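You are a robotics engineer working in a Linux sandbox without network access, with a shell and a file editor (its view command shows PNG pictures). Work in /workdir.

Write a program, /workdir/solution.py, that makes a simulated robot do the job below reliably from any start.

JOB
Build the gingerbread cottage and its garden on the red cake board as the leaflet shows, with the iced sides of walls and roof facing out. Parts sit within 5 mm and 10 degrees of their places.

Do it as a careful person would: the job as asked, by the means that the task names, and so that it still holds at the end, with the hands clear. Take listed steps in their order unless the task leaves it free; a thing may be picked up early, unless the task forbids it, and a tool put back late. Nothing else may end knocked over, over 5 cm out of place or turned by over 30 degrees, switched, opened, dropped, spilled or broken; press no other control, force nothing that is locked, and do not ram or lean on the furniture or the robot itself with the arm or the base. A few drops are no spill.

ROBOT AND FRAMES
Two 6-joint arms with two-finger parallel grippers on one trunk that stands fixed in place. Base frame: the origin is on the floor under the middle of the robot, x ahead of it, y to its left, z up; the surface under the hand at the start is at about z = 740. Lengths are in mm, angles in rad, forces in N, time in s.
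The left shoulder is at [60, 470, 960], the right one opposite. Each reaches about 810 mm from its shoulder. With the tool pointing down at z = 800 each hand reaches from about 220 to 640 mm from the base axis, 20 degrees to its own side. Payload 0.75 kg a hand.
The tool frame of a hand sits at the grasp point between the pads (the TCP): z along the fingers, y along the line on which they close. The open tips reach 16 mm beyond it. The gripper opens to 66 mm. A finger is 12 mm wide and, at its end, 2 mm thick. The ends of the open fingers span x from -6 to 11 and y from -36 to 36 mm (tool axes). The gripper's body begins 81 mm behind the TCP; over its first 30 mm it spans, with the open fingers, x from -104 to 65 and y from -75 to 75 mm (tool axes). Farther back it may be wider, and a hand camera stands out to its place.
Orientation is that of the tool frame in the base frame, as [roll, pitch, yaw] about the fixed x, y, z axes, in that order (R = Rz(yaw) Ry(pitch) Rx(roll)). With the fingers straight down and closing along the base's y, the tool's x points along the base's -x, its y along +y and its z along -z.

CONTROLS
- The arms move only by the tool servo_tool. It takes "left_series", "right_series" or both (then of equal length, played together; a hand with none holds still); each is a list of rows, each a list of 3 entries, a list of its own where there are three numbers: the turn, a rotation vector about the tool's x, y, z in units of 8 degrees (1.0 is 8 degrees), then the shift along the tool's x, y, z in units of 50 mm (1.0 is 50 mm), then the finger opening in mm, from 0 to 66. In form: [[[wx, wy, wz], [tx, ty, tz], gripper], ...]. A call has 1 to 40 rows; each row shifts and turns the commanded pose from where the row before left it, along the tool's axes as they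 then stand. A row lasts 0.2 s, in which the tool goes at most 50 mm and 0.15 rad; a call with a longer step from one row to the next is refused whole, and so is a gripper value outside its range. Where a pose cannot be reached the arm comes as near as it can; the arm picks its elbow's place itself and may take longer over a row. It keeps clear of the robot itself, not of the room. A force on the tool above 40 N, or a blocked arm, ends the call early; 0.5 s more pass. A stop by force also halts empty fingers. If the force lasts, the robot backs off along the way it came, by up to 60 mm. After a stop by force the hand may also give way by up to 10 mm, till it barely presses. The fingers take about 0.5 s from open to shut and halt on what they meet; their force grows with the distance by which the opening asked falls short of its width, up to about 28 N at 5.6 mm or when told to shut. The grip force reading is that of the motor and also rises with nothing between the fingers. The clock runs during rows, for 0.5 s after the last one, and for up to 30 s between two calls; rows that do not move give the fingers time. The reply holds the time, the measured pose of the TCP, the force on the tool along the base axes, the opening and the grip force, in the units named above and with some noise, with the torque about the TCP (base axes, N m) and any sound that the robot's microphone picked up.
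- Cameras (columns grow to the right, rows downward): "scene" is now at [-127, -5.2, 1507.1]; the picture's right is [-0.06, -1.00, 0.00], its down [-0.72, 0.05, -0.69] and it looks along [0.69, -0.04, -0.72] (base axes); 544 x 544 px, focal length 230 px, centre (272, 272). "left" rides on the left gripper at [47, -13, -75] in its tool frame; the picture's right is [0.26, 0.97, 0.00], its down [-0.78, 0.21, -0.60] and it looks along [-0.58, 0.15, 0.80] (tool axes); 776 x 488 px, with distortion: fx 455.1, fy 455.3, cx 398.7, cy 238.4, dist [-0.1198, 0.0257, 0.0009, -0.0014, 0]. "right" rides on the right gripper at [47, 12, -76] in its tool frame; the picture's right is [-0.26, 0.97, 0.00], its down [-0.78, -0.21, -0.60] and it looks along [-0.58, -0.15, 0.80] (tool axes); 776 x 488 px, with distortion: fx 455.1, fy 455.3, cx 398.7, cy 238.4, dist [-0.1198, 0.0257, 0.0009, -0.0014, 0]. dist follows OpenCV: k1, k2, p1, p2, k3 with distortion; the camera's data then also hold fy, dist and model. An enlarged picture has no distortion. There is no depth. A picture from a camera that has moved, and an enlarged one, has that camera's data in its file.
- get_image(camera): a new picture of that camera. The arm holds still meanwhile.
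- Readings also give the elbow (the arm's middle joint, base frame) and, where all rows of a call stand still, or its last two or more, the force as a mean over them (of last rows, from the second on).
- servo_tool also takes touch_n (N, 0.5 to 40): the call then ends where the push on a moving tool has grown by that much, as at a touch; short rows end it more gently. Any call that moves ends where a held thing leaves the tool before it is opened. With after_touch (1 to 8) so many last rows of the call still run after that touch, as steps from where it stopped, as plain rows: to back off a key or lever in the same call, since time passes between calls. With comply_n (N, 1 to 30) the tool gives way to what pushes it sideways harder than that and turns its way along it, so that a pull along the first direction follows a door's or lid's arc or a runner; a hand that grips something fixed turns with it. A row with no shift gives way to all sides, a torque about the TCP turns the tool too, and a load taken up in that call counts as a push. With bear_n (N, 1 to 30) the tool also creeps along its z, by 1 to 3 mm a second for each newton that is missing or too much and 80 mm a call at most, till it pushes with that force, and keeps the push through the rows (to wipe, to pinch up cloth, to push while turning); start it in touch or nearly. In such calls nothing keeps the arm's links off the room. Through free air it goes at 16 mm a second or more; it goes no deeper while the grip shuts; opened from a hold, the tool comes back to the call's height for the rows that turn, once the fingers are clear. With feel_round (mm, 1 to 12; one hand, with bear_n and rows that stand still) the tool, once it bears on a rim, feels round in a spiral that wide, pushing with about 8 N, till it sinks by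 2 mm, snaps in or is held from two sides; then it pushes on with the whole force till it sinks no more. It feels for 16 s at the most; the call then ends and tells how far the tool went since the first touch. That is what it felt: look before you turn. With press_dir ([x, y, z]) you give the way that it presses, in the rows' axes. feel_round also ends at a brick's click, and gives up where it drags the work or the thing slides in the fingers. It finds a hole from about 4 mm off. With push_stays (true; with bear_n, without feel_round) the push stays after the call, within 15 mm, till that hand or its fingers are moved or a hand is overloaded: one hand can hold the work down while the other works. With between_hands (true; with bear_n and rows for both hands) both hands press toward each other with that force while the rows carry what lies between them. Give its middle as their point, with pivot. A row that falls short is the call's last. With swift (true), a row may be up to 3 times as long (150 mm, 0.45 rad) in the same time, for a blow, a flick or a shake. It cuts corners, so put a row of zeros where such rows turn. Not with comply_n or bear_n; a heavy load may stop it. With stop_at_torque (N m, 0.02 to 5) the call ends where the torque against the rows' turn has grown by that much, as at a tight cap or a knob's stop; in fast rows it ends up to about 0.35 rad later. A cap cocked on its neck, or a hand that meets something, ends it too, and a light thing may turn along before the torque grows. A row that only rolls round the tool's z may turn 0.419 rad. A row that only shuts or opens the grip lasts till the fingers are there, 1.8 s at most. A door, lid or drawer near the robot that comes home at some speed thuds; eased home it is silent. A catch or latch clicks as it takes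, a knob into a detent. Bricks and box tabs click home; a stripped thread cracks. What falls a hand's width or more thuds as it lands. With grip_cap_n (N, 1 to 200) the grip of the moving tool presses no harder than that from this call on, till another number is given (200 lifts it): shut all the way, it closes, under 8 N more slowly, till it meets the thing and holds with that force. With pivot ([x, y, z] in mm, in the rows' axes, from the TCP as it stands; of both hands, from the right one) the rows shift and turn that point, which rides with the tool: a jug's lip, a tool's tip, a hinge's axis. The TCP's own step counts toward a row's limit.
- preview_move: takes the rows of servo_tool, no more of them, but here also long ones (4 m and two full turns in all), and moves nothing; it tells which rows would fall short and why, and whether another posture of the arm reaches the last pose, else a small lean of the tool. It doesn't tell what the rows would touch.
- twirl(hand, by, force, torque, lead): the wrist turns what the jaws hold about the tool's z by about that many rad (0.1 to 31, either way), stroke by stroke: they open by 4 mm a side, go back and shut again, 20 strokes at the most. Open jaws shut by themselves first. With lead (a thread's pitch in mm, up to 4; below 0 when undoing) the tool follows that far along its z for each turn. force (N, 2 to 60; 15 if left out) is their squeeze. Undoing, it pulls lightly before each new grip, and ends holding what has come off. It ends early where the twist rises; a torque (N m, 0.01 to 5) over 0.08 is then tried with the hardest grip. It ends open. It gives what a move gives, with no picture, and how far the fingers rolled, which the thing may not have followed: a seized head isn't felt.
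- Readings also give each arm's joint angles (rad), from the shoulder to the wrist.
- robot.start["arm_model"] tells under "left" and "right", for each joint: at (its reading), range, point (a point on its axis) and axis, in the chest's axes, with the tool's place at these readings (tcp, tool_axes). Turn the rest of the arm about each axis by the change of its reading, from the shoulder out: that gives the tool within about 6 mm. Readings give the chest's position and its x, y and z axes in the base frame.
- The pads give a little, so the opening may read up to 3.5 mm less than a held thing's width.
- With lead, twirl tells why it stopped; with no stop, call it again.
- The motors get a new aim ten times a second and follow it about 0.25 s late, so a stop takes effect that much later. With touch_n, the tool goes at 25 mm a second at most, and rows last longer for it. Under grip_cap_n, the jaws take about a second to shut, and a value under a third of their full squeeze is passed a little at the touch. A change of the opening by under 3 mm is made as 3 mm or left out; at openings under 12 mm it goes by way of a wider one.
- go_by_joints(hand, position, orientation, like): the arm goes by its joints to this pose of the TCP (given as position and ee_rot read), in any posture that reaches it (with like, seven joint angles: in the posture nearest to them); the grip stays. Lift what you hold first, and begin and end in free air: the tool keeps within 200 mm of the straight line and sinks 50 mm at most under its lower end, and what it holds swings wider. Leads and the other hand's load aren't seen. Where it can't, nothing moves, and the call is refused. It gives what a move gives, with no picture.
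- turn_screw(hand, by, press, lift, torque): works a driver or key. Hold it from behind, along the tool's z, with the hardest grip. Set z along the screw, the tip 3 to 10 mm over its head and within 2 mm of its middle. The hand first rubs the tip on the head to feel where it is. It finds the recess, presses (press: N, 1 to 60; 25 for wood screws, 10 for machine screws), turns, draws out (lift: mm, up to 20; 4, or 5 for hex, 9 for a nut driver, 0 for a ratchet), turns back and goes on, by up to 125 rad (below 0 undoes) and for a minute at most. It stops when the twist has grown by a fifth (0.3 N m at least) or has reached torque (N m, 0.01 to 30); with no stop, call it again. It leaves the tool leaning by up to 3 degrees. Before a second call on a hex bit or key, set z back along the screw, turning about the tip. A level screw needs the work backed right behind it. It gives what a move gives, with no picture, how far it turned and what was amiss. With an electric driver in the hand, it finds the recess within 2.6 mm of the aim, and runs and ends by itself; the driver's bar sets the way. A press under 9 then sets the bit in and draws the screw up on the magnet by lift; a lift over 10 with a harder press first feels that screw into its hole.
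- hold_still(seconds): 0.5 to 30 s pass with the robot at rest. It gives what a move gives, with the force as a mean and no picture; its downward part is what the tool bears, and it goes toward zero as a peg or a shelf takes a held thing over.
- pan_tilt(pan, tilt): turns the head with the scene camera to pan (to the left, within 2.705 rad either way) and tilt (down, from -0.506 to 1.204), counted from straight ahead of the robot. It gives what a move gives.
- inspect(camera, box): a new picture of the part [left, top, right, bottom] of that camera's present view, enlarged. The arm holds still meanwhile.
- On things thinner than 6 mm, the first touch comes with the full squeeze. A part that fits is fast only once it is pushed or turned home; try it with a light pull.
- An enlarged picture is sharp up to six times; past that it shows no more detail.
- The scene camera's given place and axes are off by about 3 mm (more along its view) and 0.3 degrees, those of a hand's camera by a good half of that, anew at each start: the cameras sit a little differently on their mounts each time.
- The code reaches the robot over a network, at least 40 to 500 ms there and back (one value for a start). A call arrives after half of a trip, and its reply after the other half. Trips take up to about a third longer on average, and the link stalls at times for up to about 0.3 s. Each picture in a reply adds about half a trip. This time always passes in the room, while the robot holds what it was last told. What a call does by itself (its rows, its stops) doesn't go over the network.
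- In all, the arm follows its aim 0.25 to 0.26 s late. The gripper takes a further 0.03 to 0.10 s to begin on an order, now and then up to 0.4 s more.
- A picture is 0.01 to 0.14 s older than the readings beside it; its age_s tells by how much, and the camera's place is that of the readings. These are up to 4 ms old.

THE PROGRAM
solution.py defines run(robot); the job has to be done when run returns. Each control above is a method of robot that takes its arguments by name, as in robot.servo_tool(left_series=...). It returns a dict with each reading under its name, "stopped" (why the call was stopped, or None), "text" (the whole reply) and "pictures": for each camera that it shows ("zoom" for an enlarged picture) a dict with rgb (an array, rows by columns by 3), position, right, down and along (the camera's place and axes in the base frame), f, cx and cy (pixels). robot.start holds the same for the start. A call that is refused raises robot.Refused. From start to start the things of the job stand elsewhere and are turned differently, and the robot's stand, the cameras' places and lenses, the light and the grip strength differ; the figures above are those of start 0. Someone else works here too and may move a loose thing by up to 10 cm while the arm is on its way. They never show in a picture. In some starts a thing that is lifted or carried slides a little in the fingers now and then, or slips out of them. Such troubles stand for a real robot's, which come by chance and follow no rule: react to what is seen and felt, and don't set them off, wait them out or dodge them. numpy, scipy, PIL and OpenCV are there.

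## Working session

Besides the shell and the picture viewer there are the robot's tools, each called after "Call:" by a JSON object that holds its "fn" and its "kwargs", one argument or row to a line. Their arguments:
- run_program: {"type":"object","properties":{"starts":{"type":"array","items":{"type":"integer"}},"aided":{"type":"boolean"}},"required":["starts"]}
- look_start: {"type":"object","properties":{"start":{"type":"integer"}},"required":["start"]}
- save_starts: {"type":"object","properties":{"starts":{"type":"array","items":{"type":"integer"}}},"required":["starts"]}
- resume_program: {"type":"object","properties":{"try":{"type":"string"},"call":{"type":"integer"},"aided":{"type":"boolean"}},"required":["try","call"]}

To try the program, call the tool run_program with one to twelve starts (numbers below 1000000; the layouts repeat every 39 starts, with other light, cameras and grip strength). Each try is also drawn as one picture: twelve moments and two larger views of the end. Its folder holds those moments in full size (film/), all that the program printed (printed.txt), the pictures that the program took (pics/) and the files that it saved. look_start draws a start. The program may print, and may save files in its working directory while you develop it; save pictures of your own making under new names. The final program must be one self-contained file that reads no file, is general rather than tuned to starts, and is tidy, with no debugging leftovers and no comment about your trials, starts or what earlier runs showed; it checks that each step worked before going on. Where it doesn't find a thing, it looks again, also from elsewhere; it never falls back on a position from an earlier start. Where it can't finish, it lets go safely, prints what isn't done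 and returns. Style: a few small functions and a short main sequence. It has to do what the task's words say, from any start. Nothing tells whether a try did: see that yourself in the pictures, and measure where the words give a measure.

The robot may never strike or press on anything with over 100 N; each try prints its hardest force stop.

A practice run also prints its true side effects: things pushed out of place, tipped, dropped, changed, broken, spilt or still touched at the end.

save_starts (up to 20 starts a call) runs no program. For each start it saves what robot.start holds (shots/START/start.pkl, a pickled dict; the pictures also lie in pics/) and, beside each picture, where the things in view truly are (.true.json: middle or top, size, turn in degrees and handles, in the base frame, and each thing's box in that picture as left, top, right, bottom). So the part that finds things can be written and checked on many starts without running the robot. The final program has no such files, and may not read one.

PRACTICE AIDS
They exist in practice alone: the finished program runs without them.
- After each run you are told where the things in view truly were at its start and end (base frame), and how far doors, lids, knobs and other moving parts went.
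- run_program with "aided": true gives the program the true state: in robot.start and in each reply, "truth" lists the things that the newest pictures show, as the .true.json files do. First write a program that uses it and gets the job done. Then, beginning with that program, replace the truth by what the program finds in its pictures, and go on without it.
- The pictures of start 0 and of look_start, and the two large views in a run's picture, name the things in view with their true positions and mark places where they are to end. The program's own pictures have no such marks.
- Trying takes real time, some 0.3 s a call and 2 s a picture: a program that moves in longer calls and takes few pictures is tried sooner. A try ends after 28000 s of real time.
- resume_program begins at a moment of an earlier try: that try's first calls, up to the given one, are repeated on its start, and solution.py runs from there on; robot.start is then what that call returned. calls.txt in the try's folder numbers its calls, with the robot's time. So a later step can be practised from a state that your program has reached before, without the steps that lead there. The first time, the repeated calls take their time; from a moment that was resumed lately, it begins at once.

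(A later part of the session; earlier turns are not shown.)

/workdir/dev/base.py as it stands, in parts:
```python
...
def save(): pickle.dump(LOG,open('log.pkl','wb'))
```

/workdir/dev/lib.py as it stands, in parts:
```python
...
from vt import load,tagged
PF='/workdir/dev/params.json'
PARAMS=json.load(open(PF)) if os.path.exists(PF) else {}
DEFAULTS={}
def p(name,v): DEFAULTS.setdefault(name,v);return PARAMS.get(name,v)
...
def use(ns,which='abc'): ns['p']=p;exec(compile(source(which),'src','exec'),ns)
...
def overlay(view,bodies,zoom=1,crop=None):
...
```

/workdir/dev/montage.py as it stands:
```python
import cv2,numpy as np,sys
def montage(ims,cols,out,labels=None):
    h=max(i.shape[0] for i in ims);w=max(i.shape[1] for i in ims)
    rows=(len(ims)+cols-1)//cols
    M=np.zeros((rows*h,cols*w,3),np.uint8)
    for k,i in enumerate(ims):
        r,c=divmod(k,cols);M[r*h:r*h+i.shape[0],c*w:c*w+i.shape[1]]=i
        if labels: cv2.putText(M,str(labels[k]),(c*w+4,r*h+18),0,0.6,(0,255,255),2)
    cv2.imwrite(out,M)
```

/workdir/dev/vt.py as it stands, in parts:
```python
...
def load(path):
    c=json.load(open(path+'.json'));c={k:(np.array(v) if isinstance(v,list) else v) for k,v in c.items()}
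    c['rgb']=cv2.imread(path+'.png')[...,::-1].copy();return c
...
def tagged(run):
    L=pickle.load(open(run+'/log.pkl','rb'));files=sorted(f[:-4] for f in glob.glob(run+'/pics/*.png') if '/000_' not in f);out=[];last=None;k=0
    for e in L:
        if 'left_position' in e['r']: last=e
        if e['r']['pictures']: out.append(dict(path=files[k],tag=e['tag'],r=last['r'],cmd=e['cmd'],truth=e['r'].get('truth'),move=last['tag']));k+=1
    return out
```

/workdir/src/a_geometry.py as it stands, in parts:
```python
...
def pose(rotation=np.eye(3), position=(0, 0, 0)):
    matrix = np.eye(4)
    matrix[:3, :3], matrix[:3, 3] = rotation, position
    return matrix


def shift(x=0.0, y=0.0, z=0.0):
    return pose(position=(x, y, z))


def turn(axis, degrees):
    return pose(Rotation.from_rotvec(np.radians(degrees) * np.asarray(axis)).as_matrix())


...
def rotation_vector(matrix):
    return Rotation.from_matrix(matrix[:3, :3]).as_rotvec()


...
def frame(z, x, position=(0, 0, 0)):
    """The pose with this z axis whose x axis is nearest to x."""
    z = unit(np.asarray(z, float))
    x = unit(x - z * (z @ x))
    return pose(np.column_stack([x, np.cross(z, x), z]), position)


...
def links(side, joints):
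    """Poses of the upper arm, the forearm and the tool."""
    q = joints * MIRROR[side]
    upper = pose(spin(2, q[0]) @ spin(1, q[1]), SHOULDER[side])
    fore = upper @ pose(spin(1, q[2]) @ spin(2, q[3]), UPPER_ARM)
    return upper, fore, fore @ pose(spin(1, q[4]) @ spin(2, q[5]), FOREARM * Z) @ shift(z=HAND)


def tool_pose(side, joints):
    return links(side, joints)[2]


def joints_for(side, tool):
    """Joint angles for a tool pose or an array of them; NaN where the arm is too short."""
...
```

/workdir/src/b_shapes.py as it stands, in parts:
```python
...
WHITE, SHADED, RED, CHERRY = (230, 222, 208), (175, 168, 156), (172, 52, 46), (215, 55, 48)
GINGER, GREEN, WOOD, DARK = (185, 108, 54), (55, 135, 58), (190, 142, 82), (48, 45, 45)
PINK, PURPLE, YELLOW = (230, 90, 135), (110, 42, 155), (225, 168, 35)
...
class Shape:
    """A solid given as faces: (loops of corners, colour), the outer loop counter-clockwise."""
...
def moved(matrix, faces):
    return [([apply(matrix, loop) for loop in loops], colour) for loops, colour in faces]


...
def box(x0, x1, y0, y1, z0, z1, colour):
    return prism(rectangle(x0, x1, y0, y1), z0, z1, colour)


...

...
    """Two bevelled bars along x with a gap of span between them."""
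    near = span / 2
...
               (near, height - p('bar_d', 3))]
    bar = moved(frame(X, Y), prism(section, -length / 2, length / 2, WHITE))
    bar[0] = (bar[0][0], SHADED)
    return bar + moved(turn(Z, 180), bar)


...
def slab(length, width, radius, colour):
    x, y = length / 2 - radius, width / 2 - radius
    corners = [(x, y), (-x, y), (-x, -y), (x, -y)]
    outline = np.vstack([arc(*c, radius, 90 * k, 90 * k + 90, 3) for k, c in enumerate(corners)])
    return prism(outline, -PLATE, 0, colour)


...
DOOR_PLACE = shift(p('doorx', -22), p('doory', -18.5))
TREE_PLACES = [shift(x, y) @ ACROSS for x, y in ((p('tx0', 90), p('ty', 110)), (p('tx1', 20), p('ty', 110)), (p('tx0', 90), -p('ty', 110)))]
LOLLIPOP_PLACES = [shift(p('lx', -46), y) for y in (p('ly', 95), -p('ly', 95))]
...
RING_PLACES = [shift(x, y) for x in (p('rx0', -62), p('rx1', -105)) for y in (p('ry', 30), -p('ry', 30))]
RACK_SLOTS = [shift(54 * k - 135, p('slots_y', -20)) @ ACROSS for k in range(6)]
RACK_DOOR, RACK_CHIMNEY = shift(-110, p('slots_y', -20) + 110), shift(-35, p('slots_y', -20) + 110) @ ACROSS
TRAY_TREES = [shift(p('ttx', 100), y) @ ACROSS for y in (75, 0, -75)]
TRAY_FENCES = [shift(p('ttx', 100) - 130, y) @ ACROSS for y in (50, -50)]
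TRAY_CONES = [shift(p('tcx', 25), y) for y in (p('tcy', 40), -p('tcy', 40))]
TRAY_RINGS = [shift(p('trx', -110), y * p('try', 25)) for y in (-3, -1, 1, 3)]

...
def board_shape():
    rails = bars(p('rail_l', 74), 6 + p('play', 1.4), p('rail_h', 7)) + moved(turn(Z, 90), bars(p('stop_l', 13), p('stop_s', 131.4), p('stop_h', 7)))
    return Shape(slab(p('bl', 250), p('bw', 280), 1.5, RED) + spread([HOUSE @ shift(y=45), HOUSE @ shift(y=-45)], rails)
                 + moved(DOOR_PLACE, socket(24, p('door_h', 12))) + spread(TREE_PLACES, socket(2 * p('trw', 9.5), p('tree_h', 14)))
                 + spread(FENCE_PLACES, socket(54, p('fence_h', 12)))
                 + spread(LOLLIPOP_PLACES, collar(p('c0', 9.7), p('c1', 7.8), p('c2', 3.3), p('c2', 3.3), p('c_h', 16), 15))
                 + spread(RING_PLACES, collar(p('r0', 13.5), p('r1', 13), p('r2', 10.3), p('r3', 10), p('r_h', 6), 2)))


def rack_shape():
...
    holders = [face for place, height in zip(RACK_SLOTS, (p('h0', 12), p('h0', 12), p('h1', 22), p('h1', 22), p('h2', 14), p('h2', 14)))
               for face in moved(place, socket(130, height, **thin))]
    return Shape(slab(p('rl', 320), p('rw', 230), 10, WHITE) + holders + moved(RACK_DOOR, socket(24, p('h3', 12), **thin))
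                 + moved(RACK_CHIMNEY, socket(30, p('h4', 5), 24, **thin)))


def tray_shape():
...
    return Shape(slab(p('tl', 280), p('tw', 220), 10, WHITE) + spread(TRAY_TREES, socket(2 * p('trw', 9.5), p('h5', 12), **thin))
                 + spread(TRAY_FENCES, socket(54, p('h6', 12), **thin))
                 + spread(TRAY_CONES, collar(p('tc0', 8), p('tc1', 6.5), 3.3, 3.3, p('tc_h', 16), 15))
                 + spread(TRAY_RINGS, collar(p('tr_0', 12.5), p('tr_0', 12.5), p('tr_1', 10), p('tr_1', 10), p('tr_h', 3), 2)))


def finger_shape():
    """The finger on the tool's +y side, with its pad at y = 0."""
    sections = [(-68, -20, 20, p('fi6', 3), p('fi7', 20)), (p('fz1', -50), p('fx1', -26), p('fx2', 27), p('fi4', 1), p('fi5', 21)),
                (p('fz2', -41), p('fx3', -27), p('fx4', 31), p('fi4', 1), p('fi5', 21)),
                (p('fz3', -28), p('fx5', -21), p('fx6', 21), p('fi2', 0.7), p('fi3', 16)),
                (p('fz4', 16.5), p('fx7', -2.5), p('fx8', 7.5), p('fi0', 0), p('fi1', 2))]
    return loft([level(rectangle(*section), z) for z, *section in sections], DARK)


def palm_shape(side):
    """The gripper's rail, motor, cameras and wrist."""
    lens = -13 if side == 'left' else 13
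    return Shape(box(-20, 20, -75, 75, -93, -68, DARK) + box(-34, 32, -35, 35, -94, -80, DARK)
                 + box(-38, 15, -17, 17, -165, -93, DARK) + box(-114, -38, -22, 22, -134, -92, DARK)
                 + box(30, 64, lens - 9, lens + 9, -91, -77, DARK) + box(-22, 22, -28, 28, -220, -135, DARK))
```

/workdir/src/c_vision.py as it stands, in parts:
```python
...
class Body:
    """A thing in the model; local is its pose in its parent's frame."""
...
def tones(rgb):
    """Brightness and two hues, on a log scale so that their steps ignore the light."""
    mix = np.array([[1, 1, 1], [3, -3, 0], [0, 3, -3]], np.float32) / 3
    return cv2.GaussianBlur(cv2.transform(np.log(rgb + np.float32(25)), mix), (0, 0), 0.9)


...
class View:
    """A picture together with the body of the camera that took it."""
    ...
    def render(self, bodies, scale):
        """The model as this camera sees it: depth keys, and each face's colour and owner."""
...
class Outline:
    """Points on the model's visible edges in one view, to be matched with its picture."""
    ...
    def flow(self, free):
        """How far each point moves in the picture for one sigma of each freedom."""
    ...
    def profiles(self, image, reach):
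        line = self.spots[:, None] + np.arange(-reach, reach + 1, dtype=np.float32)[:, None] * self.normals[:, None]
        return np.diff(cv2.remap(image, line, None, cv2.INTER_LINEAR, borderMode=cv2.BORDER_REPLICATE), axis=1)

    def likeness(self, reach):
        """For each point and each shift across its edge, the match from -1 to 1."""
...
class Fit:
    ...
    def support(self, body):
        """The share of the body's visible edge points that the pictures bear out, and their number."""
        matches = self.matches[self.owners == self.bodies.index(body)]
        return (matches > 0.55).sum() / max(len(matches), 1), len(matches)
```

View /workdir/tmp/a.png

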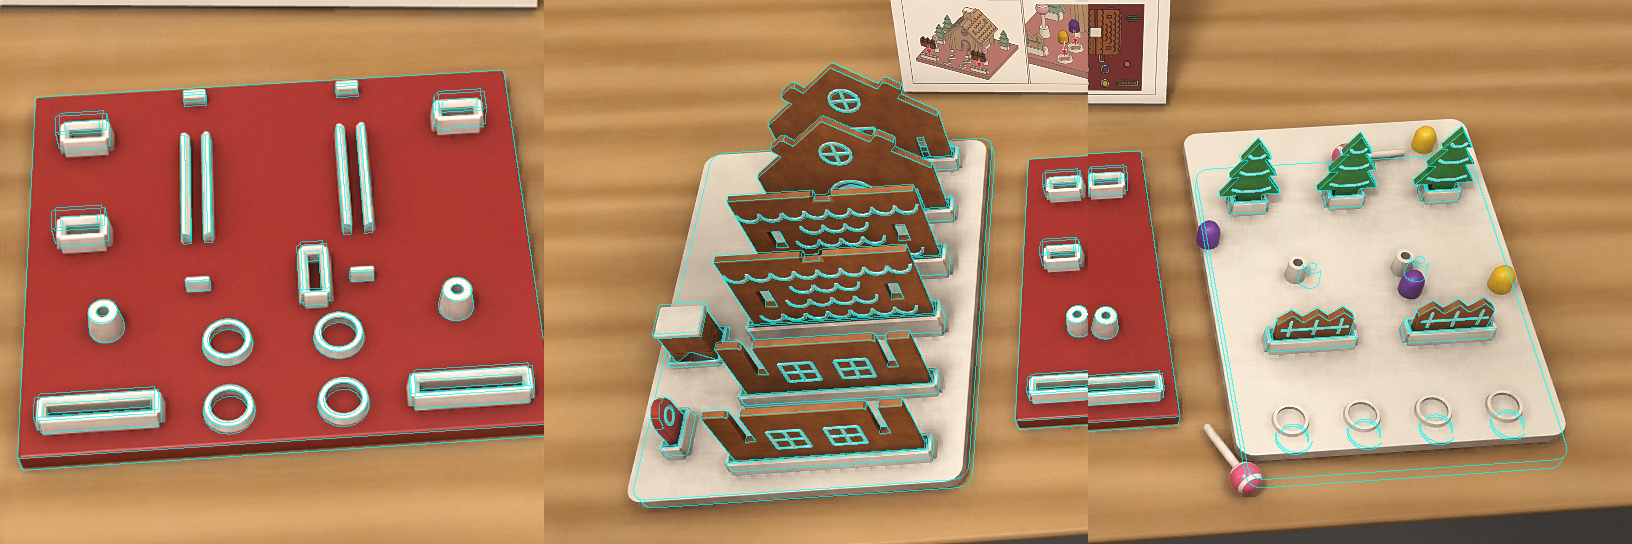

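```bash
cd /workdir; python - <<'E'
import re
s=open('src/b_shapes.py').read()
s=s.replace("p('ttx', 100)","p('ttx', 70)").replace("TRAY_CONES = [shift(p('tcx', 25), y) for y in (p('tcy', 40), -p('tcy', 40))]","TRAY_CONES = [shift(p('tcx', 0), y) for y in (p('tcy', 50), p('tcy2', -30))]").replace("shift(p('trx', -110), y * p('try', 25))","shift(p('trx', -125), y * p('try', 25) + p('try0', 0))")
s=s.replace("p('tx0', 90)","p('tx0', 88)").replace("p('tx1', 20)","p('tx1', 18)").replace("p('tree_h', 14)","p('tree_h', 12)")
s=s.replace("slab(p('rl', 320), p('rw', 230), 10, WHITE)","moved(shift(p('rox', 0)), slab(p('rl', 318), p('rw', 228), 10, WHITE))").replace("slab(p('tl', 280), p('tw', 220), 10, WHITE)","moved(shift(0, p('toy0', 0)), slab(p('tl', 290), p('tw', 225), 10, WHITE))")
open('src/b_shapes.py','w').write(s)
E
cat > src/d_hand.py <<'E'


# ---------------------------------------------------------------- hands

def camera_pose(picture):
    return frame(picture['along'], np.array(picture['right']), picture['position'])


def joint_readings(reply, side):
    return np.delete(reply[side + '_joint angles'], 2)


def pose_reading(reply, side):
    return pose(Rotation.from_euler('xyz', reply[side + '_ee_rot']).as_matrix(), reply[side + '_position'])


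class Hand(Body):
    """An arm's tool. Its true joint angles are the readings plus a bias that is found by sight."""

    def __init__(self, side, start):
        super().__init__(side, palm_shape(side), sharp=False)
        self.side, self.bias = side, np.zeros(6)
        finger = finger_shape()
        twin = [([loop[::-1] * (1, -1, 1) for loop in loops], colour) for loops, colour in finger]
        self.fingers = [Body('finger', Shape(faces), self) for faces in (finger, twin)]
        self.limbs = [Body('limb', Shape(box(-25, x, -25, 25, -20, 320, DARK)), sharp=False) for x in (80, 25)]
        self.camera = Body('camera', None, self, inv(pose_reading(start, side)) @ camera_pose(start['pictures'][side]))
        self.read(start)

    def read(self, reply):
        self.joints, self.opening = joint_readings(reply, self.side), reply[self.side + '_opening']
        self.force = np.array(reply[self.side + '_ft_force'])
        self.show(self.joints + self.bias, self.opening)

    def show(self, joints, opening):
        """Sets the model of the arm to these true angles and this opening."""
        self.limbs[0].local, self.limbs[1].local, self.local = links(self.side, joints)
        for finger, sign in zip(self.fingers, (1, -1)):
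            finger.local = shift(y=sign * opening / 2)

    def pieces(self):
        return [self] + self.fingers + self.limbs

    def twists(self):
        joints = self.joints + self.bias
        steps = [inv(self.local) @ tool_pose(self.side, joints + d) for d in np.eye(6) * np.radians(0.01)]
        return 100 * np.array([[*step[:3, 3], *rotation_vector(step)] for step in steps])

    def nudge(self, step):
        self.bias = self.bias + np.radians(step)
        self.show(self.joints + self.bias, self.opening)
E
cat > dev/ba.py <<'E'
import sys;sys.path.insert(0,'/workdir/dev')
from lib import *
import lib
np.set_printoptions(precision=2,suppress=True,linewidth=200)
use(globals(),'abcd')
def shapes():
    n={};use(n,'ab');S=n['Shape'];f=n['finger_shape']()
    d=dict(board=n['board_shape'](),rack=n['rack_shape'](),tray=n['tray_shape'](),wall=n['wall_shape'](),roof=n['roof_shape'](),dg=n['gable_shape'](1),wg=n['gable_shape'](0),door=n['door_shape'](),chim=n['chimney_shape'](),tree=n['tree_shape'](),fence=n['fence_shape'](),lolli=n['lollipop_shape'](),gum=n['gumdrop_shape'](PURPLE),gumy=n['gumdrop_shape'](YELLOW),
      f0=S(f),f1=S([([l[::-1]*(1,-1,1) for l in L],c) for L,c in f]))
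    return d,n['RACK_SLOTS']+[n['RACK_DOOR'],n['RACK_CHIMNEY']]+n['TRAY_TREES']+n['TRAY_FENCES']
SH,PL=shapes()
KINDS=['wall','wall','roof','roof','dg','wg','door','chim','tree','tree','tree','fence','fence']
def start_of(s):
    return pickle.load(open(f'/workdir/shots/{s}/start.pkl','rb'))
def world(s,parts=True):
    st=start_of(s);tr=json.load(open(f'/workdir/shots/{s}/pics/000_scene.true.json'))['things']
    w=min((t for t in tr if 'wall' in t['name']),key=lambda t:t['centre'][0]);t=[t for t in tr if 'tree' in t['name']];t=sorted(t,key=lambda t:t['centre'][1])[1]
    rack=Body('rack',SH['rack'],local=shift(*w['centre'][:2],752)@turn(Z,w['yaw'])@inv(PL[0]));tray=Body('tray',SH['tray'],local=shift(*t['centre'][:2],752)@turn(Z,t['yaw'])@inv(PL[9]))
    board=Body('board',SH['board'],local=shift(*{28:(435,15),12:(435,15),24:(485,-35)}[s],752))
    P=[Body(k,SH[k],rack if i<8 else tray,PL[i]) for i,k in enumerate(KINDS)]
    for i,b in enumerate(P): b.slot=i
    cam=Body('cam',local=camera_pose(st['pictures']['scene']));H={h:Hand(h,st) for h in('left','right')}
    for h in H.values(): h.fingers[0].name='f0';h.fingers[1].name='f1'
    return cam,board,rack,tray,P,H
FLAT=[3,3,.01,.01,.01,1];CAM=[3,3,6,.3,.3,.3];ARM=[1.2,1.2,1.2,2,2,2];MOUNT=[2,2,2,.2,.2,.2]
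def groups():
    G=[]
    for s in(28,12,24):
        T=tagged(f'/workdir/runs/009_start{s}')
        cam,board,rack,tray,P,H=world(s)
        V=[View(cam,load(e['path'])) for e in T if e['tag'] in('board','rack','tray')]
        if s==28: V+=[View(cam,load(f'/workdir/runs/006_start28/pics/0{k}_zoom')) for k in(55,56,57,58,60)]
        G.append([f'survey{s}',V,[board,rack,tray]+P,{board:[5,5,.01,.01,.01,2],rack:FLAT,tray:FLAT,cam:CAM}]);Fit(*G[-1][1:]);c0=cam.local;print(s,board.local[:3,3],rotation_vector(board.local)*57.3)
        b0=board.local
        for i,e in enumerate(T):
            cam,board,rack,tray,P,H=world(s);cam.local=c0;board.local=b0
            for h in H.values(): h.read(e['r'])
            h=H['right' if e['r']['left_position'][1]>400 else 'left']
            if e['tag']=='fingers' and s!=12: G.append([f'fing{s}_{i}',[View(cam,load(e['path'])),View(h.camera,load(T[i+1]['path']))],h.pieces()+[board,rack,tray]+P,{h:ARM,h.camera:MOUNT}])
            if e['tag'][:4] in('show','back'):
                k=e['tag'][4:];b=Body(k,SH[k],None);t=[u for u in e['truth'] if u['centre'][2]>850][0]
                b.local=shift(*t['centre'])@turn(Y,t['tilt'])@turn(Z,t['yaw'])@shift(z=-t['size'][2]/2)
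                G.append([f'{k}{s}_{i}',[View(cam,load(e['path']))],h.pieces()+[b],{b:[2,2,2,2,2,2],h:ARM}])
            if e['tag']=='sweep' and i%40==0: G.append([f'sweep{s}_{i}',[View(h.camera,load(e['path']))],h.pieces()+[board],{h:ARM,h.camera:MOUNT}])
            if e['tag'][:3]=='pre': G.append([f'pre{s}_{i}',[View(h.camera,load(e['path']))],h.pieces()+[tray]+P[8:],{h:ARM,h.camera:MOUNT}])
        if s==28: c28=c0
    T=tagged('/workdir/runs/006_start28');held=dict(zip(['068','082','096','109','124','138','151','165','168'],['wall','wall','roof','roof','dg','wg','door','chim','chim']))
    for i,e in enumerate(T):
        cam,board,rack,tray,P,H=world(28);cam.local=c28;k=os.path.basename(e['path'])[:3]
        for h in H.values(): h.read(e['r'])
        h=H['right']
        if int(k)<53 and i%2==0: G.append([f'hand{k}',[View(h.camera,load(e['path'])),View(h.camera,load(T[i+1]['path']))],h.pieces()+[board,tray]+P[8:],{h:ARM,h.camera:MOUNT,tray:FLAT}])
        if k in held:
            h=H['left'];b=Body(held[k],SH[held[k]]);t=[u for u in e['truth'] if u['centre'][2]>880][0]
            b.local=shift(*t['centre'])@turn(Y,t['tilt'])@turn(Z,t['yaw'])@shift(z=-t['size'][2]/2)
            G.append([f'held{k}',[View(cam,load(e['path']))],h.pieces()+[b],{b:[2,2,2,2,2,2],h:ARM}])
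        if k in('201','203'): G.append([f'rack{k}',[View(cam,load(e['path']))],[rack],{rack:[8,8,.01,.01,.01,2]}])
        if k in('118','160'):
            h=H['left'];G.append([f'pick{k}',[View(h.camera,load(e['path']))],h.pieces()+[rack]+(P[4:] if k=='118' else P[7:8]),{h:ARM,h.camera:MOUNT}])
        if k in('180','193'):
            g=Body('gum',SH['gum'],None,shift(463,-165,752));G.append([f'gum{k}',[View(cam,load(e['path']))],[tray,g]+P[8:],{tray:FLAT,g:[3,3,.01,.01,.01,.01]}])
    return G
def setshapes(G,S,PL):
    for g in G:
        for b in g[2]:
            if b.name in S: b.shape=S[b.name]
            if hasattr(b,'slot'): b.local=PL[b.slot]
def step(G,reach,scale=2):
    S,PL=shapes();setshapes(G,S,PL);names=list(lib.DEFAULTS);var={}
    for n in names:
        old=p(n,lib.DEFAULTS[n]);lib.PARAMS[n]=old+.4;S2,P2=shapes();lib.PARAMS[n]=old
        ch={k:S2[k] for k in S if S2[k].edges.shape!=S[k].edges.shape or abs(S2[k].edges-S[k].edges).max()>1e-6}
        var[n]=(ch,P2)
    A=np.zeros((len(names),)*2);bb=np.zeros(len(names));tot=[]
    for name,V,B,free in G:
        f=Fit(V,B,free,rough=(),fine=((2,5),(2,3)))
        O=[Outline(v,B,scale,most=1500) for v in V];cols=np.zeros((sum(len(o.spots) for o in O),len(names)));base=[o.profiles(o.drawn,3) for o in O]
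        for j,n in enumerate(names):
            ch,P2=var[n]
            if not any(b.name in ch for b in B): continue
            setshapes([[0,0,B]],ch,P2);c=[]
            for o,b0 in zip(O,base):
                keys,colours,_=o.view.render(B,scale//2);d=tones(cv2.resize(colours[keys&0xFFFF],tuple(o.view.size//scale),interpolation=cv2.INTER_AREA))
                w=np.hanning(8)[1:-1,None]**2;sec=np.gradient(o.profiles(o.drawn,4),axis=1)[:,1:-1]
                c.append(-((o.profiles(d,3)-b0)*sec*w).sum((1,2))/((sec*sec*w).sum((1,2))+1e-5)/.4*.85)
            cols[:,j]=np.concatenate(c);setshapes([[0,0,B]],S,PL)
        rates=np.concatenate([np.einsum('nkd,nd->nk',o.flow(free),o.normals) for o in O]);cur=np.concatenate([o.likeness(reach) for o in O]);sh=np.arange(-reach,reach+1);rows=np.arange(len(cur))
        pk=(cur-.15*(sh/(reach/2))**2)[:,1:-1].argmax(1)+1;a,m,c=(cur[rows,pk+d] for d in(-1,0,1));found=sh[pk]+((c-a)/(2*(2*m-a-c).clip(.02))).clip(-1,1)
        w=(m-.4).clip(0)/(1+(found/(reach/3))**2);Hp=rates.T*w@rates+np.eye(rates.shape[1])*.3;X_=cols.T*w@rates;K=X_@inv(Hp)
        A+=cols.T*w@cols-K@X_.T;bb+=cols.T@(w*found)-K@(rates.T@(w*found));tot.append((name,round(float((f.matches>.55).mean()),2)))
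    cur=np.array([p(n,lib.DEFAULTS[n]) for n in names]);d0=np.array([lib.DEFAULTS[n] for n in names])
    d=np.linalg.solve(A+np.eye(len(names))*4,bb+(d0-cur)*.7).clip(-2,2)
    for n,v in zip(names,cur+d): lib.PARAMS[n]=round(float(v),2)
    json.dump(lib.PARAMS,open(lib.PF,'w'));print('mean',np.mean([t[1] for t in tot]),'step',np.abs(d).mean(),flush=True)
    return tot,dict(zip(names,np.sqrt(np.diag(inv(A+np.eye(len(names))*.1)))))
if __name__=='__main__':
    G=groups()
    for g in G: Fit(*g[1:]);Fit(*g[1:])
    for r in eval(sys.argv[1]): tot,sd=step(G,r)
    print(tot);print(' '.join(f"{n}={v}({lib.DEFAULTS[n]}|{sd[n]:.1f})" for n,v in lib.PARAMS.items() if n in sd))
    setshapes(G,*shapes());os.makedirs('/workdir/tmp/ov',exist_ok=True)
    for name,V,B,free in G:
        Fit(V,B,free,rough=())
        for i,v in enumerate(V): cv2.imwrite(f'/workdir/tmp/ov/{name}_{i}.png',overlay(v,B,2))
E
time python dev/ba.py "[8,6,5]"
```

```text
28 [434.09  15.84 752.  ] [0.   0.   0.01]
12 [434.12  15.28 752.  ] [ 0.    0.   -0.03]
24 [482.38 -34.95 752.  ] [ 0.    0.   -0.15]
mean 0.45892307692307693 step 0.4077298860545086
mean 0.5579999999999999 step 0.2028493879920438
mean 0.6121538461538463 step 0.12678411656195243
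[('survey28', 0.82), ('pre28_4', 0.51), ('fence28_5', 0.75), ('pre28_8', 0.49), ('tree28_9', 0.93), ('tree28_10', 0.8), ('fing28_14', 0.49), ('fing28_17', 0.51), ('fing28_20', 0.47), ('fing28_23', 0.48), ('fing28_26', 0.58), ('fing28_29', 0.51), ('fing28_32', 0.58), ('fing28_35', 0.56), ('fing28_38', 0.49), ('fing28_41', 0.57), ('sweep28_80', 0.47), ('survey12', 0.86), ('pre12_4', 0.5), ('fence12_5', 0.75), ('pre12_8', 0.62), ('tree12_9', 0.92), ('tree12_10', 0.91), ('sweep12_80', 0.64), ('survey24', 0.88), ('pre24_4', 0.44), ('fence24_5', 0.73), ('pre24_8', 0.48), ('tree24_9', 0.79), ('tree24_10', 0.82), ('fing24_14', 0.5), ('fing24_17', 0.5), ('fing24_20', 0.4), ('fing24_23', 0.38), ('fing24_26', 0.37), ('fing24_29', 0.51), ('fing24_32', 0.59), ('fing24_35', 0.56), ('fing24_38', 0.61), ('fing24_41', 0.51), ('sweep24_80', 0.58), ('hand006', 0.6), ('hand011', 0.63), ('hand017', 0.6), ('hand023', 0.37), ('hand028', 0.56), ('hand034', 0.56), ('hand039', 0.58), ('hand045', 0.62), ('hand051', 0.66), ('held068', 0.6), ('held082', 0.62), ('held096', 0.77), ('held109', 0.78), ('pick118', 0.46), ('held124', 0.67), ('held138', 0.7), ('held151', 0.78), ('pick160', 0.36), ('held165', 0.62), ('held168', 0.36), ('gum180', 0.75), ('gum193', 0.77), ('rack201', 0.74), ('rack203', 0.77)]
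bar_w=4.98(4.5|0.0) bar_b=1.5(2.3|0.0) eave=55.74(56|0.1) house=45.86(45|0.0) doorx=-23.53(-22|0.1) doory=-18.95(-18.5|0.0) tx0=86.08(88|0.0) ty=108.03(110|0.0) tx1=15.86(18|0.0) ly=95.21(95|0.0) lx=-46.07(-46|0.0) fy=97.17(98|0.0) fx=-102.63(-102|0.0) rx0=-61.4(-62|0.1) rx1=-103.47(-105|0.1) ry=30.05(30|0.0) slots_y=-18.94(-20|0.0) ttx=69.9(70|0.0) tcy=49.97(50|0.0) tcy2=-30.31(-30|0.1) tcx=0.01(0|0.0) trx=-124.04(-125|0.1) try=24.9(25|0.0) try0=0.3(0|0.1) fi6=3.42(3|0.1) fi7=19.84(20|0.1) fz1=-50.29(-50|0.2) fx1=-26.83(-26|0.1) fx2=27.3(27|0.1) fi4=3.05(1|0.1) fi5=21.31(21|0.1) fz2=-41.14(-41|0.1) fx3=-24.54(-27|0.1) fx4=30.56(31|0.0) fz3=-28.85(-28|0.1) fx5=-20.38(-21|0.1) fx6=19.86(21|0.0) fi2=2.49(0.7|0.0) fi3=17.72(16|0.1) fz4=17.62(16.5|0.0) fx7=-1.8(-2.5|0.0) fx8=7.69(7.5|0.0) fi0=0.09(0|0.0) fi1=1.11(2|0.0) rail_l=73.17(74|0.1) play=1.17(1.4|0.0) rail_h=8.74(7|0.1) bar_d=2.51(3|0.0) stop_l=12.75(13|0.1) stop_s=131.42(131.4|0.1) stop_h=8.73(7|0.1) bl=249.24(250|0.0) bw=279.48(280|0.0) door_h=11.28(12|0.1) lap=5.8(5|0.0) trw=8.99(9.5|0.0) tree_h=11.64(12|0.0) fence_h=11.39(12|0.1) c0=9.6(9.7|0.0) c1=7.89(7.8|0.0) c2=3.45(3.3|0.0) c_h=16.25(16|0.1) r0=13.92(13.5|0.0) r1=12.87(13|0.0) r2=9.77(10.3|0.0) r3=10.0(10|0.0) r_h=5.44(6|0.1) hw=6.1(3.5|0.0) hb=2.07(2|0.1) h0=12.24(12|0.1) h1=20.15(22|0.0) h2=12.73(14|0.1) rox=0.26(0|0.1) rl=318.92(318|0.1) rw=222.0(228|0.1) h3=12.94(12|0.2) h4=5.5(5|0.3) toy0=-0.09(0|0.0) tl=295.62(290|0.1) tw=228.58(225|0.1) h5=12.4(12|0.1) h6=12.23(12|0.1) tc0=8.04(8|0.0) tc1=6.7(6.5|0.1) tc_h=16.17(16|0.1) tr_0=12.76(12.5|0.1) tr_1=9.43(10|0.1) tr_h=3.36(3|0.2) wslot=31.87(32|0.1) slot_w=3.76(3.7|0.0) wwx=18.98(19|0.0) wwz=34.36(33|0.1) wwh=11.05(11|0.0) ice_w=1.11(0.95|0.0) ice_h=0.21(0.7|0.0) notchx=7.46(5.5|0.2) notchz=86.55(87.2|0.1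) holew=4.72(4.5|0.0) hole0=38.11(38.5|0.1) hole1=57.86(56.8|0.1) scz=13.85(12.5|0.0) scd=16.18(16|0.0) scr=8.0(7.8|0.0) tab0=51.58(52.4|0.2) tab1=36.13(36.4|0.1) tabh=10.07(9.5|0.1) dw3=43.95(43|0.4) dw1=9.37(9.2|0.6) dw2=40.25(39.2|0.5) dw0=29.76(30|2.3) gslot=34.05(34|0.3) rwz=78.5(77|0.1) rwr=11.06(10.7|0.0) archr=17.1(17|0.1) archz=31.44(30|0.2) gwz=34.25(33|0.1) gwh=14.13(14|0.1) do0=30.22(30|0.5) do1=8.35(8.5|0.6) do2=37.9(38.5|0.8) doz=27.46(27.5|0.2) dor=6.1(6|0.1) chx=15.16(15|0.1) chy=12.28(12|0.1) chz=11.17(11.5|3.2) chtop=33.53(32.5|0.1) tox=3.44(3|0.2) toy=4.95(4|0.8) toz=-0.89(0.5|0.5) tr0=16.35(16|0.0) tr1=10.54(11|0.1) tr2=36.49(36|0.1) tr3=17.62(17.3|0.0) tr4=5.75(6.5|0.1) tr5=54.42(54|0.1) tr6=10.53(11.5|0.1) ga0=21.28(20.7|0.0) ga1=40.39(39.7|0.0) ga3=5.95(6|0.1) ga2=57.69(57|0.1) fe0=27.66(28|0.1) fe1=21.17(20.5|0.1) fe2=13.88(13|0.1) fe3=31.18(30.5|0.1) ballz=52.5(52.5|3.2) ballr=10.4(10.4|3.2) stick=2.5(2.5|3.2) gd0=8.84(8.8|0.2) gd1=8.88(9|0.2) gd2=8.62(8.5|0.1) gd3=6.79(6.7|0.2) gd4=3.0(3|3.2)
real	7m27.768s
user	7m52.388s
sys	0m14.129s
```

```bash
cd /workdir; cat > dev/mont.py <<'E'
import sys,cv2;sys.path.insert(0,'/workdir/dev')
from montage import montage
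cols,sc=int(sys.argv[1]),float(sys.argv[2]);fs=sys.argv[3:]
ims=[cv2.resize(cv2.imread(f),None,fx=sc,fy=sc,interpolation=cv2.INTER_AREA) for f in fs]
montage(ims,cols,'/workdir/tmp/a.png',[f.split('/')[-1][:-4] for f in fs])
E
cd tmp/ov; python ../../dev/mont.py 2 0.6 hand017_1.png hand011_1.png fing28_17_1.png pre28_8_0.png fing28_17_0.png held165_0.png
```

```text
(no output)
```

View /workdir/tmp/a.png

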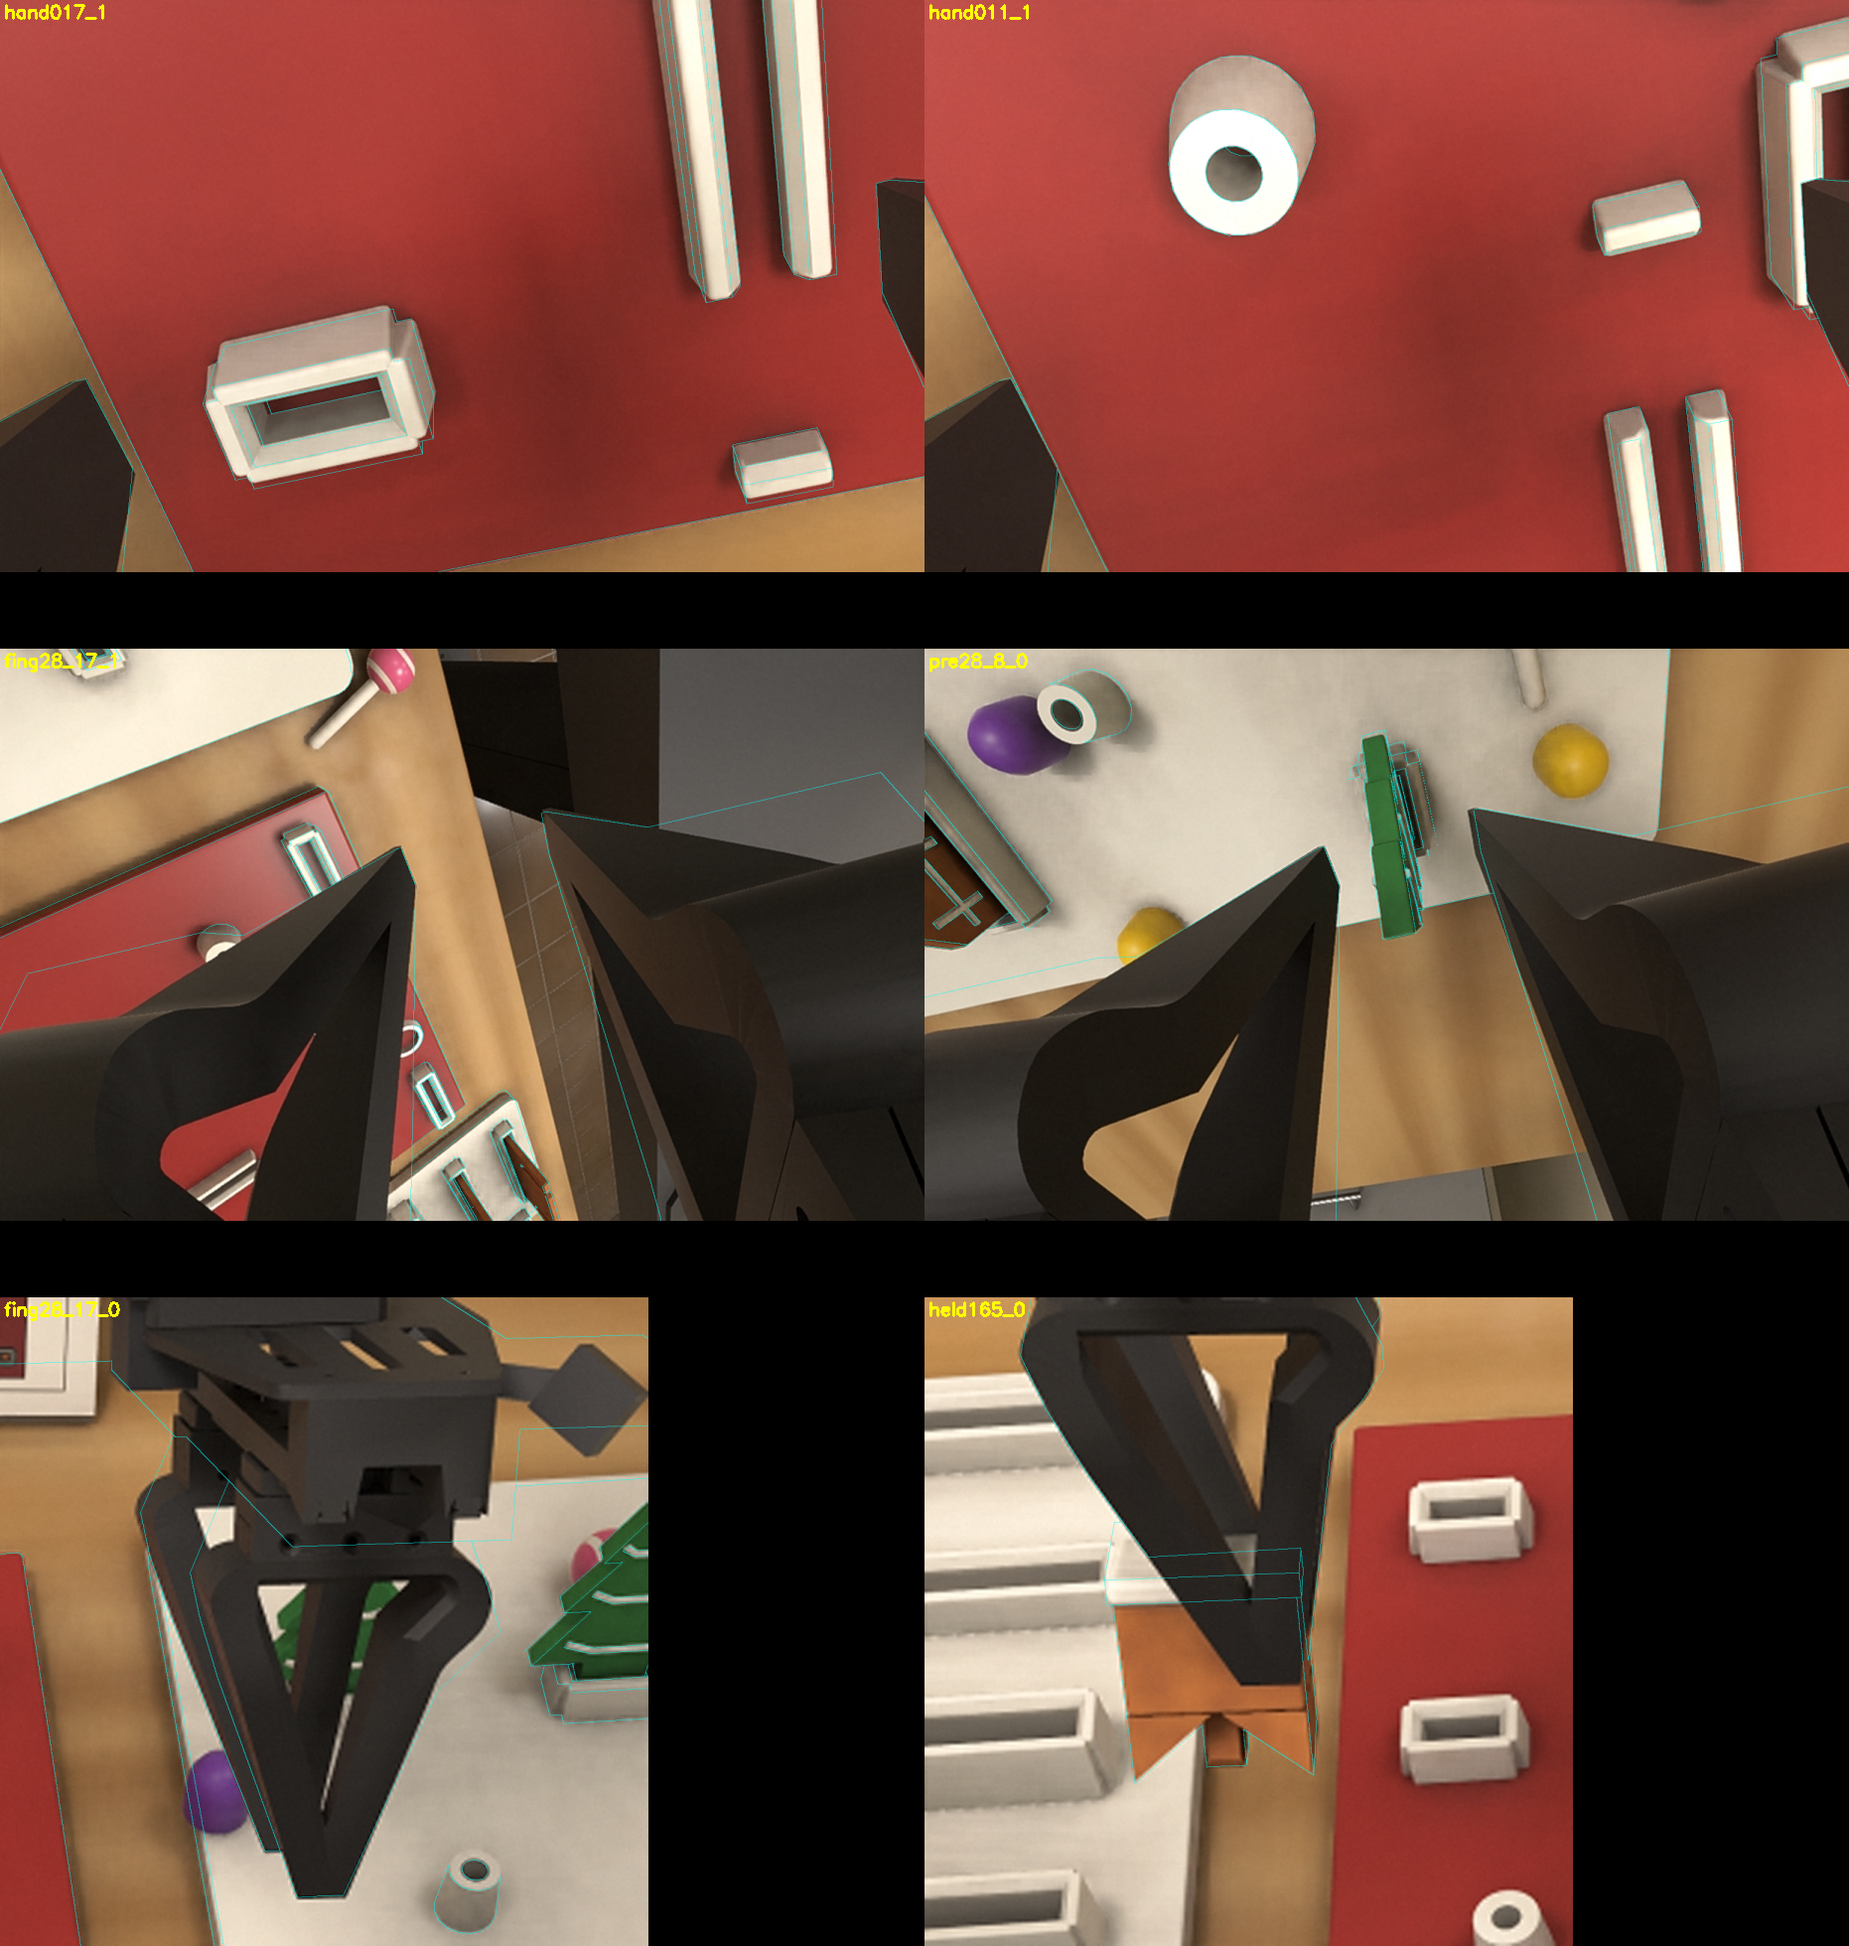

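```bash
cd /workdir; python - <<'E'
import json
s=open('src/b_shapes.py').read()
s=s.replace("""    section = [(near, 0), (near + thick, 0), (near + thick, height), (near + bevel, height),
               (near, height - p('bar_d', 3))]""","""    section = [(near, 0), (near + thick, 0), (near + thick, height - p('bar_r', 0.8)), (near + thick - p('bar_r', 0.8), height),
               (near + bevel, height), (near, height - p('bar_d', 3))]""")
s=s.replace("    thin = dict(thick=p('hw', 3.5), bevel=p('hb', 2))\n","").replace(", **thin","").replace(", **bar","")
s=s.replace("def bars(length, span, height, thick=p('bar_w', 4.5), bevel=p('bar_b', 2.3)):","def bars(length, span, height):").replace("    near = span / 2\n","    near, thick, bevel = span / 2, p('bar_w', 5), p('bar_b', 2)\n")
s=s.replace("box(-20, 20, -75, 75, -93, -68, DARK)","box(-20, 20, -75, 75, -95, -70, DARK)").replace("shift(p('rox', 0))","shift(p('rox', 0), p('roy', 0))")
s=s.replace("p('fz1', -50)","p('fz1', -52)").replace("p('fx2', 27)","p('fx2', 26)").replace("p('fz2', -41)","p('fz2', -44)").replace("p('fx4', 31)","p('fx4', 28.5)").replace("p('fz3', -28)","p('fz3', -31)").replace("p('slots_y', -20)","-20")
open('src/b_shapes.py','w').write(s)
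P=json.load(open('dev/params.json'))
P.update(fz1=-52,fx2=26,fz2=-44,fx4=28.3,fz3=-31,fx6=20.3,fx5=-21.4,fx3=-26,bar_b=2,rw=228,rail_h=9,stop_h=9,tree_h=12,door_h=12,fence_h=12)
json.dump(P,open('dev/params.json','w'))
E
sed -i "s/-20)/-20)/" src/b_shapes.py; export OMP_NUM_THREADS=1 OPENBLAS_NUM_THREADS=1; (python dev/ba.py "[6,4,3]" > tmp/ba.log 2>&1 &) ; cat > tmp/t2.py <<'E'
import sys;sys.path.insert(0,'dev')
from ba import *
cv2.setNumThreads(1)
for s in(28,12,24):
    T=tagged(f'/workdir/runs/009_start{s}')
    cam,board,rack,tray,P,H=world(s)
    V=[View(cam,load(e['path'])) for e in T if e['tag'] in('board','rack','tray')]
    Fit(V,[board,rack,tray]+P,{board:[5,5,.01,.01,.01,2],rack:FLAT,tray:FLAT,cam:CAM})
    h=H['left'];out=[];H['right'].read(T[-1]['r'])
    for i,e in enumerate([e for e in T if e['tag']=='sweep']):
        h.read(e['r']);v=View(h.camera,load(e['path']));B=h.pieces()+[board,rack,tray]+P
        if i==0: Fit([v],B,{h:ARM});Fit([v],B,{h:ARM,h.camera:MOUNT})
        f=Fit([v],B,{h:[.7,.7,.7,1,1,1]})
        qc=joints_for('left',e['cmd']['left']);rd=pose_reading(e['r'],'left')
        out.append(np.r_[qc,h.joints,h.joints+h.bias,h.pose[:3,3]-rd[:3,3],np.degrees(rotation_vector(h.pose@inv(rd))),f.support(board)[0]])
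    np.save(f'tmp/sweep{s}.npy',out)
E
python tmp/t2.py; cat > tmp/t3.py <<'E'
import numpy as np
np.set_printoptions(precision=1,suppress=True,linewidth=200)
for s in(28,12,24):
    a=np.load(f'tmp/sweep{s}.npy');print('start',s,'support',a[:,-1].min().round(2),'mean bias',(a[:,12:18]-a[:,6:12]).mean(0)*1000,'pos',a[:,18:24].mean(0))
    for j in range(6):
        b=a[12*j:12*j+12];m=b[:,j].mean();bias=(b[:,12:18]-b[:,6:12])*1000
        print(j,'read-cmd',np.round((b[:,6+j]-b[:,j])*1000).astype(int),'true-read',np.round(bias[:,j]-bias[:,j].mean()).astype(int),'sd others',bias.std(0))
E
python tmp/t3.py
```

```text
start 28 support 0.8 mean bias [ 30.9  19.8 -41.1 -81.3  40.9  66.2] pos [ 0.3 -1.9  1.8  3.8 -2.7  0.8]
0 read-cmd [-2  5  4  3  4  7  3 -5 -8 -7 -8 -8] true-read [ 0  0  0  0  0 -2  1  1  0  0 -1  1] sd others [ 0.8  6.  12.3  1.3 11.1  1.4]
1 read-cmd [-8  0  8 16 24 25 24 14  6 -2 -7 -8] true-read [-1  0  0  3  7  7 -2 -3 -2 -4 -4 -2] sd others [0.7 3.7 8.6 1.3 7.6 1. ]
2 read-cmd [ -9  -1   2  -6  -3  -4   1  -7 -10  -8 -12 -13] true-read [ 6  6  3  2  2  4 -3 -9 -1 -7  0 -2] sd others [0.9 2.2 4.6 1.4 3.6 1.4]
3 read-cmd [ 0 11  9  7 10 10 10 -2  2  2  4 -1] true-read [ 0  0 -2  1  0 -1  1  2  1  1 -1  0] sd others [ 0.6  5.5 11.5  1.1 10.3  2.1]
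4 read-cmd [ 5 10  5  5  6  9 17  3  5  7  9  4] true-read [ -9 -10 -10 -12  -6   7   9  10  14  10  -2  -3] sd others [1.6 3.8 8.9 1.6 9.1 2.1]
5 read-cmd [-10   2   2   0   2   0   9  -7  -6  -8  -6  -6] true-read [-1 -1 -2  0  1  1  0  1  1  0 -1  1] sd others [0.4 2.2 4.3 1.1 4.3 0.9]
start 12 support 0.85 mean bias [-11.4  14.8 -46.1  28.5  61.3  12.5] pos [-0.4  1.   5.5  0.2  2.4  1.7]
0 read-cmd [-1  7  3  6  7  6  1 -3 -4 -3 -6 -4] true-read [ 1  1 -1 -1  0 -2  2  0  0  0  0  1] sd others [0.9 2.7 5.5 1.  4.8 1.7]
1 read-cmd [-2  8 14 22 27 19 22 12  4 -4 -9 -4] true-read [ 0 -5 -2 -1  1  3  0  2  3  0 -2  0] sd others [0.8 2.1 4.6 1.3 4.5 1.9]
2 read-cmd [ 2 10 10 14  8  6 10 -2 -4  2 -1 -2] true-read [ 1  2  1  3  4  1 -5  4 -2 -5 -2 -3] sd others [1.4 1.2 3.  1.1 2.2 2.2]
3 read-cmd [-5  5  2  5  6  5  5 -2  2 -1 -5 -3] true-read [-1  0 -1  2  0  0 -2 -1  0  1  1  0] sd others [0.6 1.4 3.3 1.1 3.  1.2]
4 read-cmd [-5  4  0 -4  3  8  8  2  7  0 -8  1] true-read [-5 -5 -3 -3 -3  3  4  4  4  3  2 -1] sd others [1.2 1.4 3.6 1.6 3.6 2.1]
5 read-cmd [-9  5  3 13  8  6  6 -4 -8 -7 -4 -3] true-read [-1 -5 -4  0  0  1  1  5  3 -1  2 -1] sd others [0.9 1.6 2.6 1.8 2.1 2.7]
start 24 support 0.79 mean bias [  5.2  -1.7 -16.7   9.    7.7  13.1] pos [-2.9 -4.3  5.9 -0.8  0.   0.3]
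0 read-cmd [ 2 10  9  9  8  7  6 -4  2 -2 -1 -1] true-read [ 0  0  0  0 -1 -2 -1  1  1  1  0  1] sd others [0.9 1.6 2.9 1.2 4.1 0.8]
1 read-cmd [                 -17 -9223372036854775808                  -10                    3                  -15                   -5 -9223372036854775808                   14                    2
                  -32 -9223372036854775808                  -46] true-read [ 3 -1  0  1 -2  0  1  2 -8  0  2  2] sd others [0.9 2.9 2.5 2.1 3.5 1.4]
2 read-cmd [ 43  33  19  25  27  21 -13 -54 -48 -61 -41 -49] true-read [ 1  1 -1  0  0 -3 -1 -6  2  2  2  4] sd others [1.5 4.4 2.6 2.2 3.5 0.9]
3 read-cmd [-5  4  3  3  3  6  5 -7 -7 -7 -6 -6] true-read [ 1 -3  3  0  1 -2 -3  2  1  0  2 -2] sd others [1.2 2.5 1.9 2.  2.  1.1]
4 read-cmd [ 5  8 15 31 27 21 15  6  5  3  5 11] true-read [ 3  1 -1  1  1  0 -2 -1  0 -1  1 -2] sd others [1.4 2.7 2.7 2.7 1.4 1.4]
5 read-cmd [-15  -6   2   4   4   2  -2 -12 -12 -10 -16 -14] true-read [ 1 -1 -2 -1  0 -2  0  1  2  1  2  0] sd others [0.7 3.2 1.9 1.6 1.6 1.3]/workdir/tmp/t3.py:7: RuntimeWarning: invalid value encountered in cast
  print(j,'read-cmd',np.round((b[:,6+j]-b[:,j])*1000).astype(int),'true-read',np.round(bias[:,j]-bias[:,j].mean()).astype(int),'sd others',bias.std(0))
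```

```bash
cd /workdir; sleep 200; cat tmp/ba.log | cut -c1-3500 | grep -v survey28; ls -la tmp/ov | head -3
```

```text
28 [434.03  15.94 752.  ] [-0.    0.   -0.02]
12 [434.45  15.24 752.  ] [-0.    0.    0.01]
24 [482.87 -35.07 752.  ] [-0.    0.   -0.07]
mean 0.6090769230769232 step 0.17396857283549372
mean 0.6316923076923078 step 0.09393451732483377
total 135804
drwxr-xr-x 2 agent agent    4096 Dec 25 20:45 .
drwxr-xr-x 3 agent agent    4096 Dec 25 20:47 ..
```

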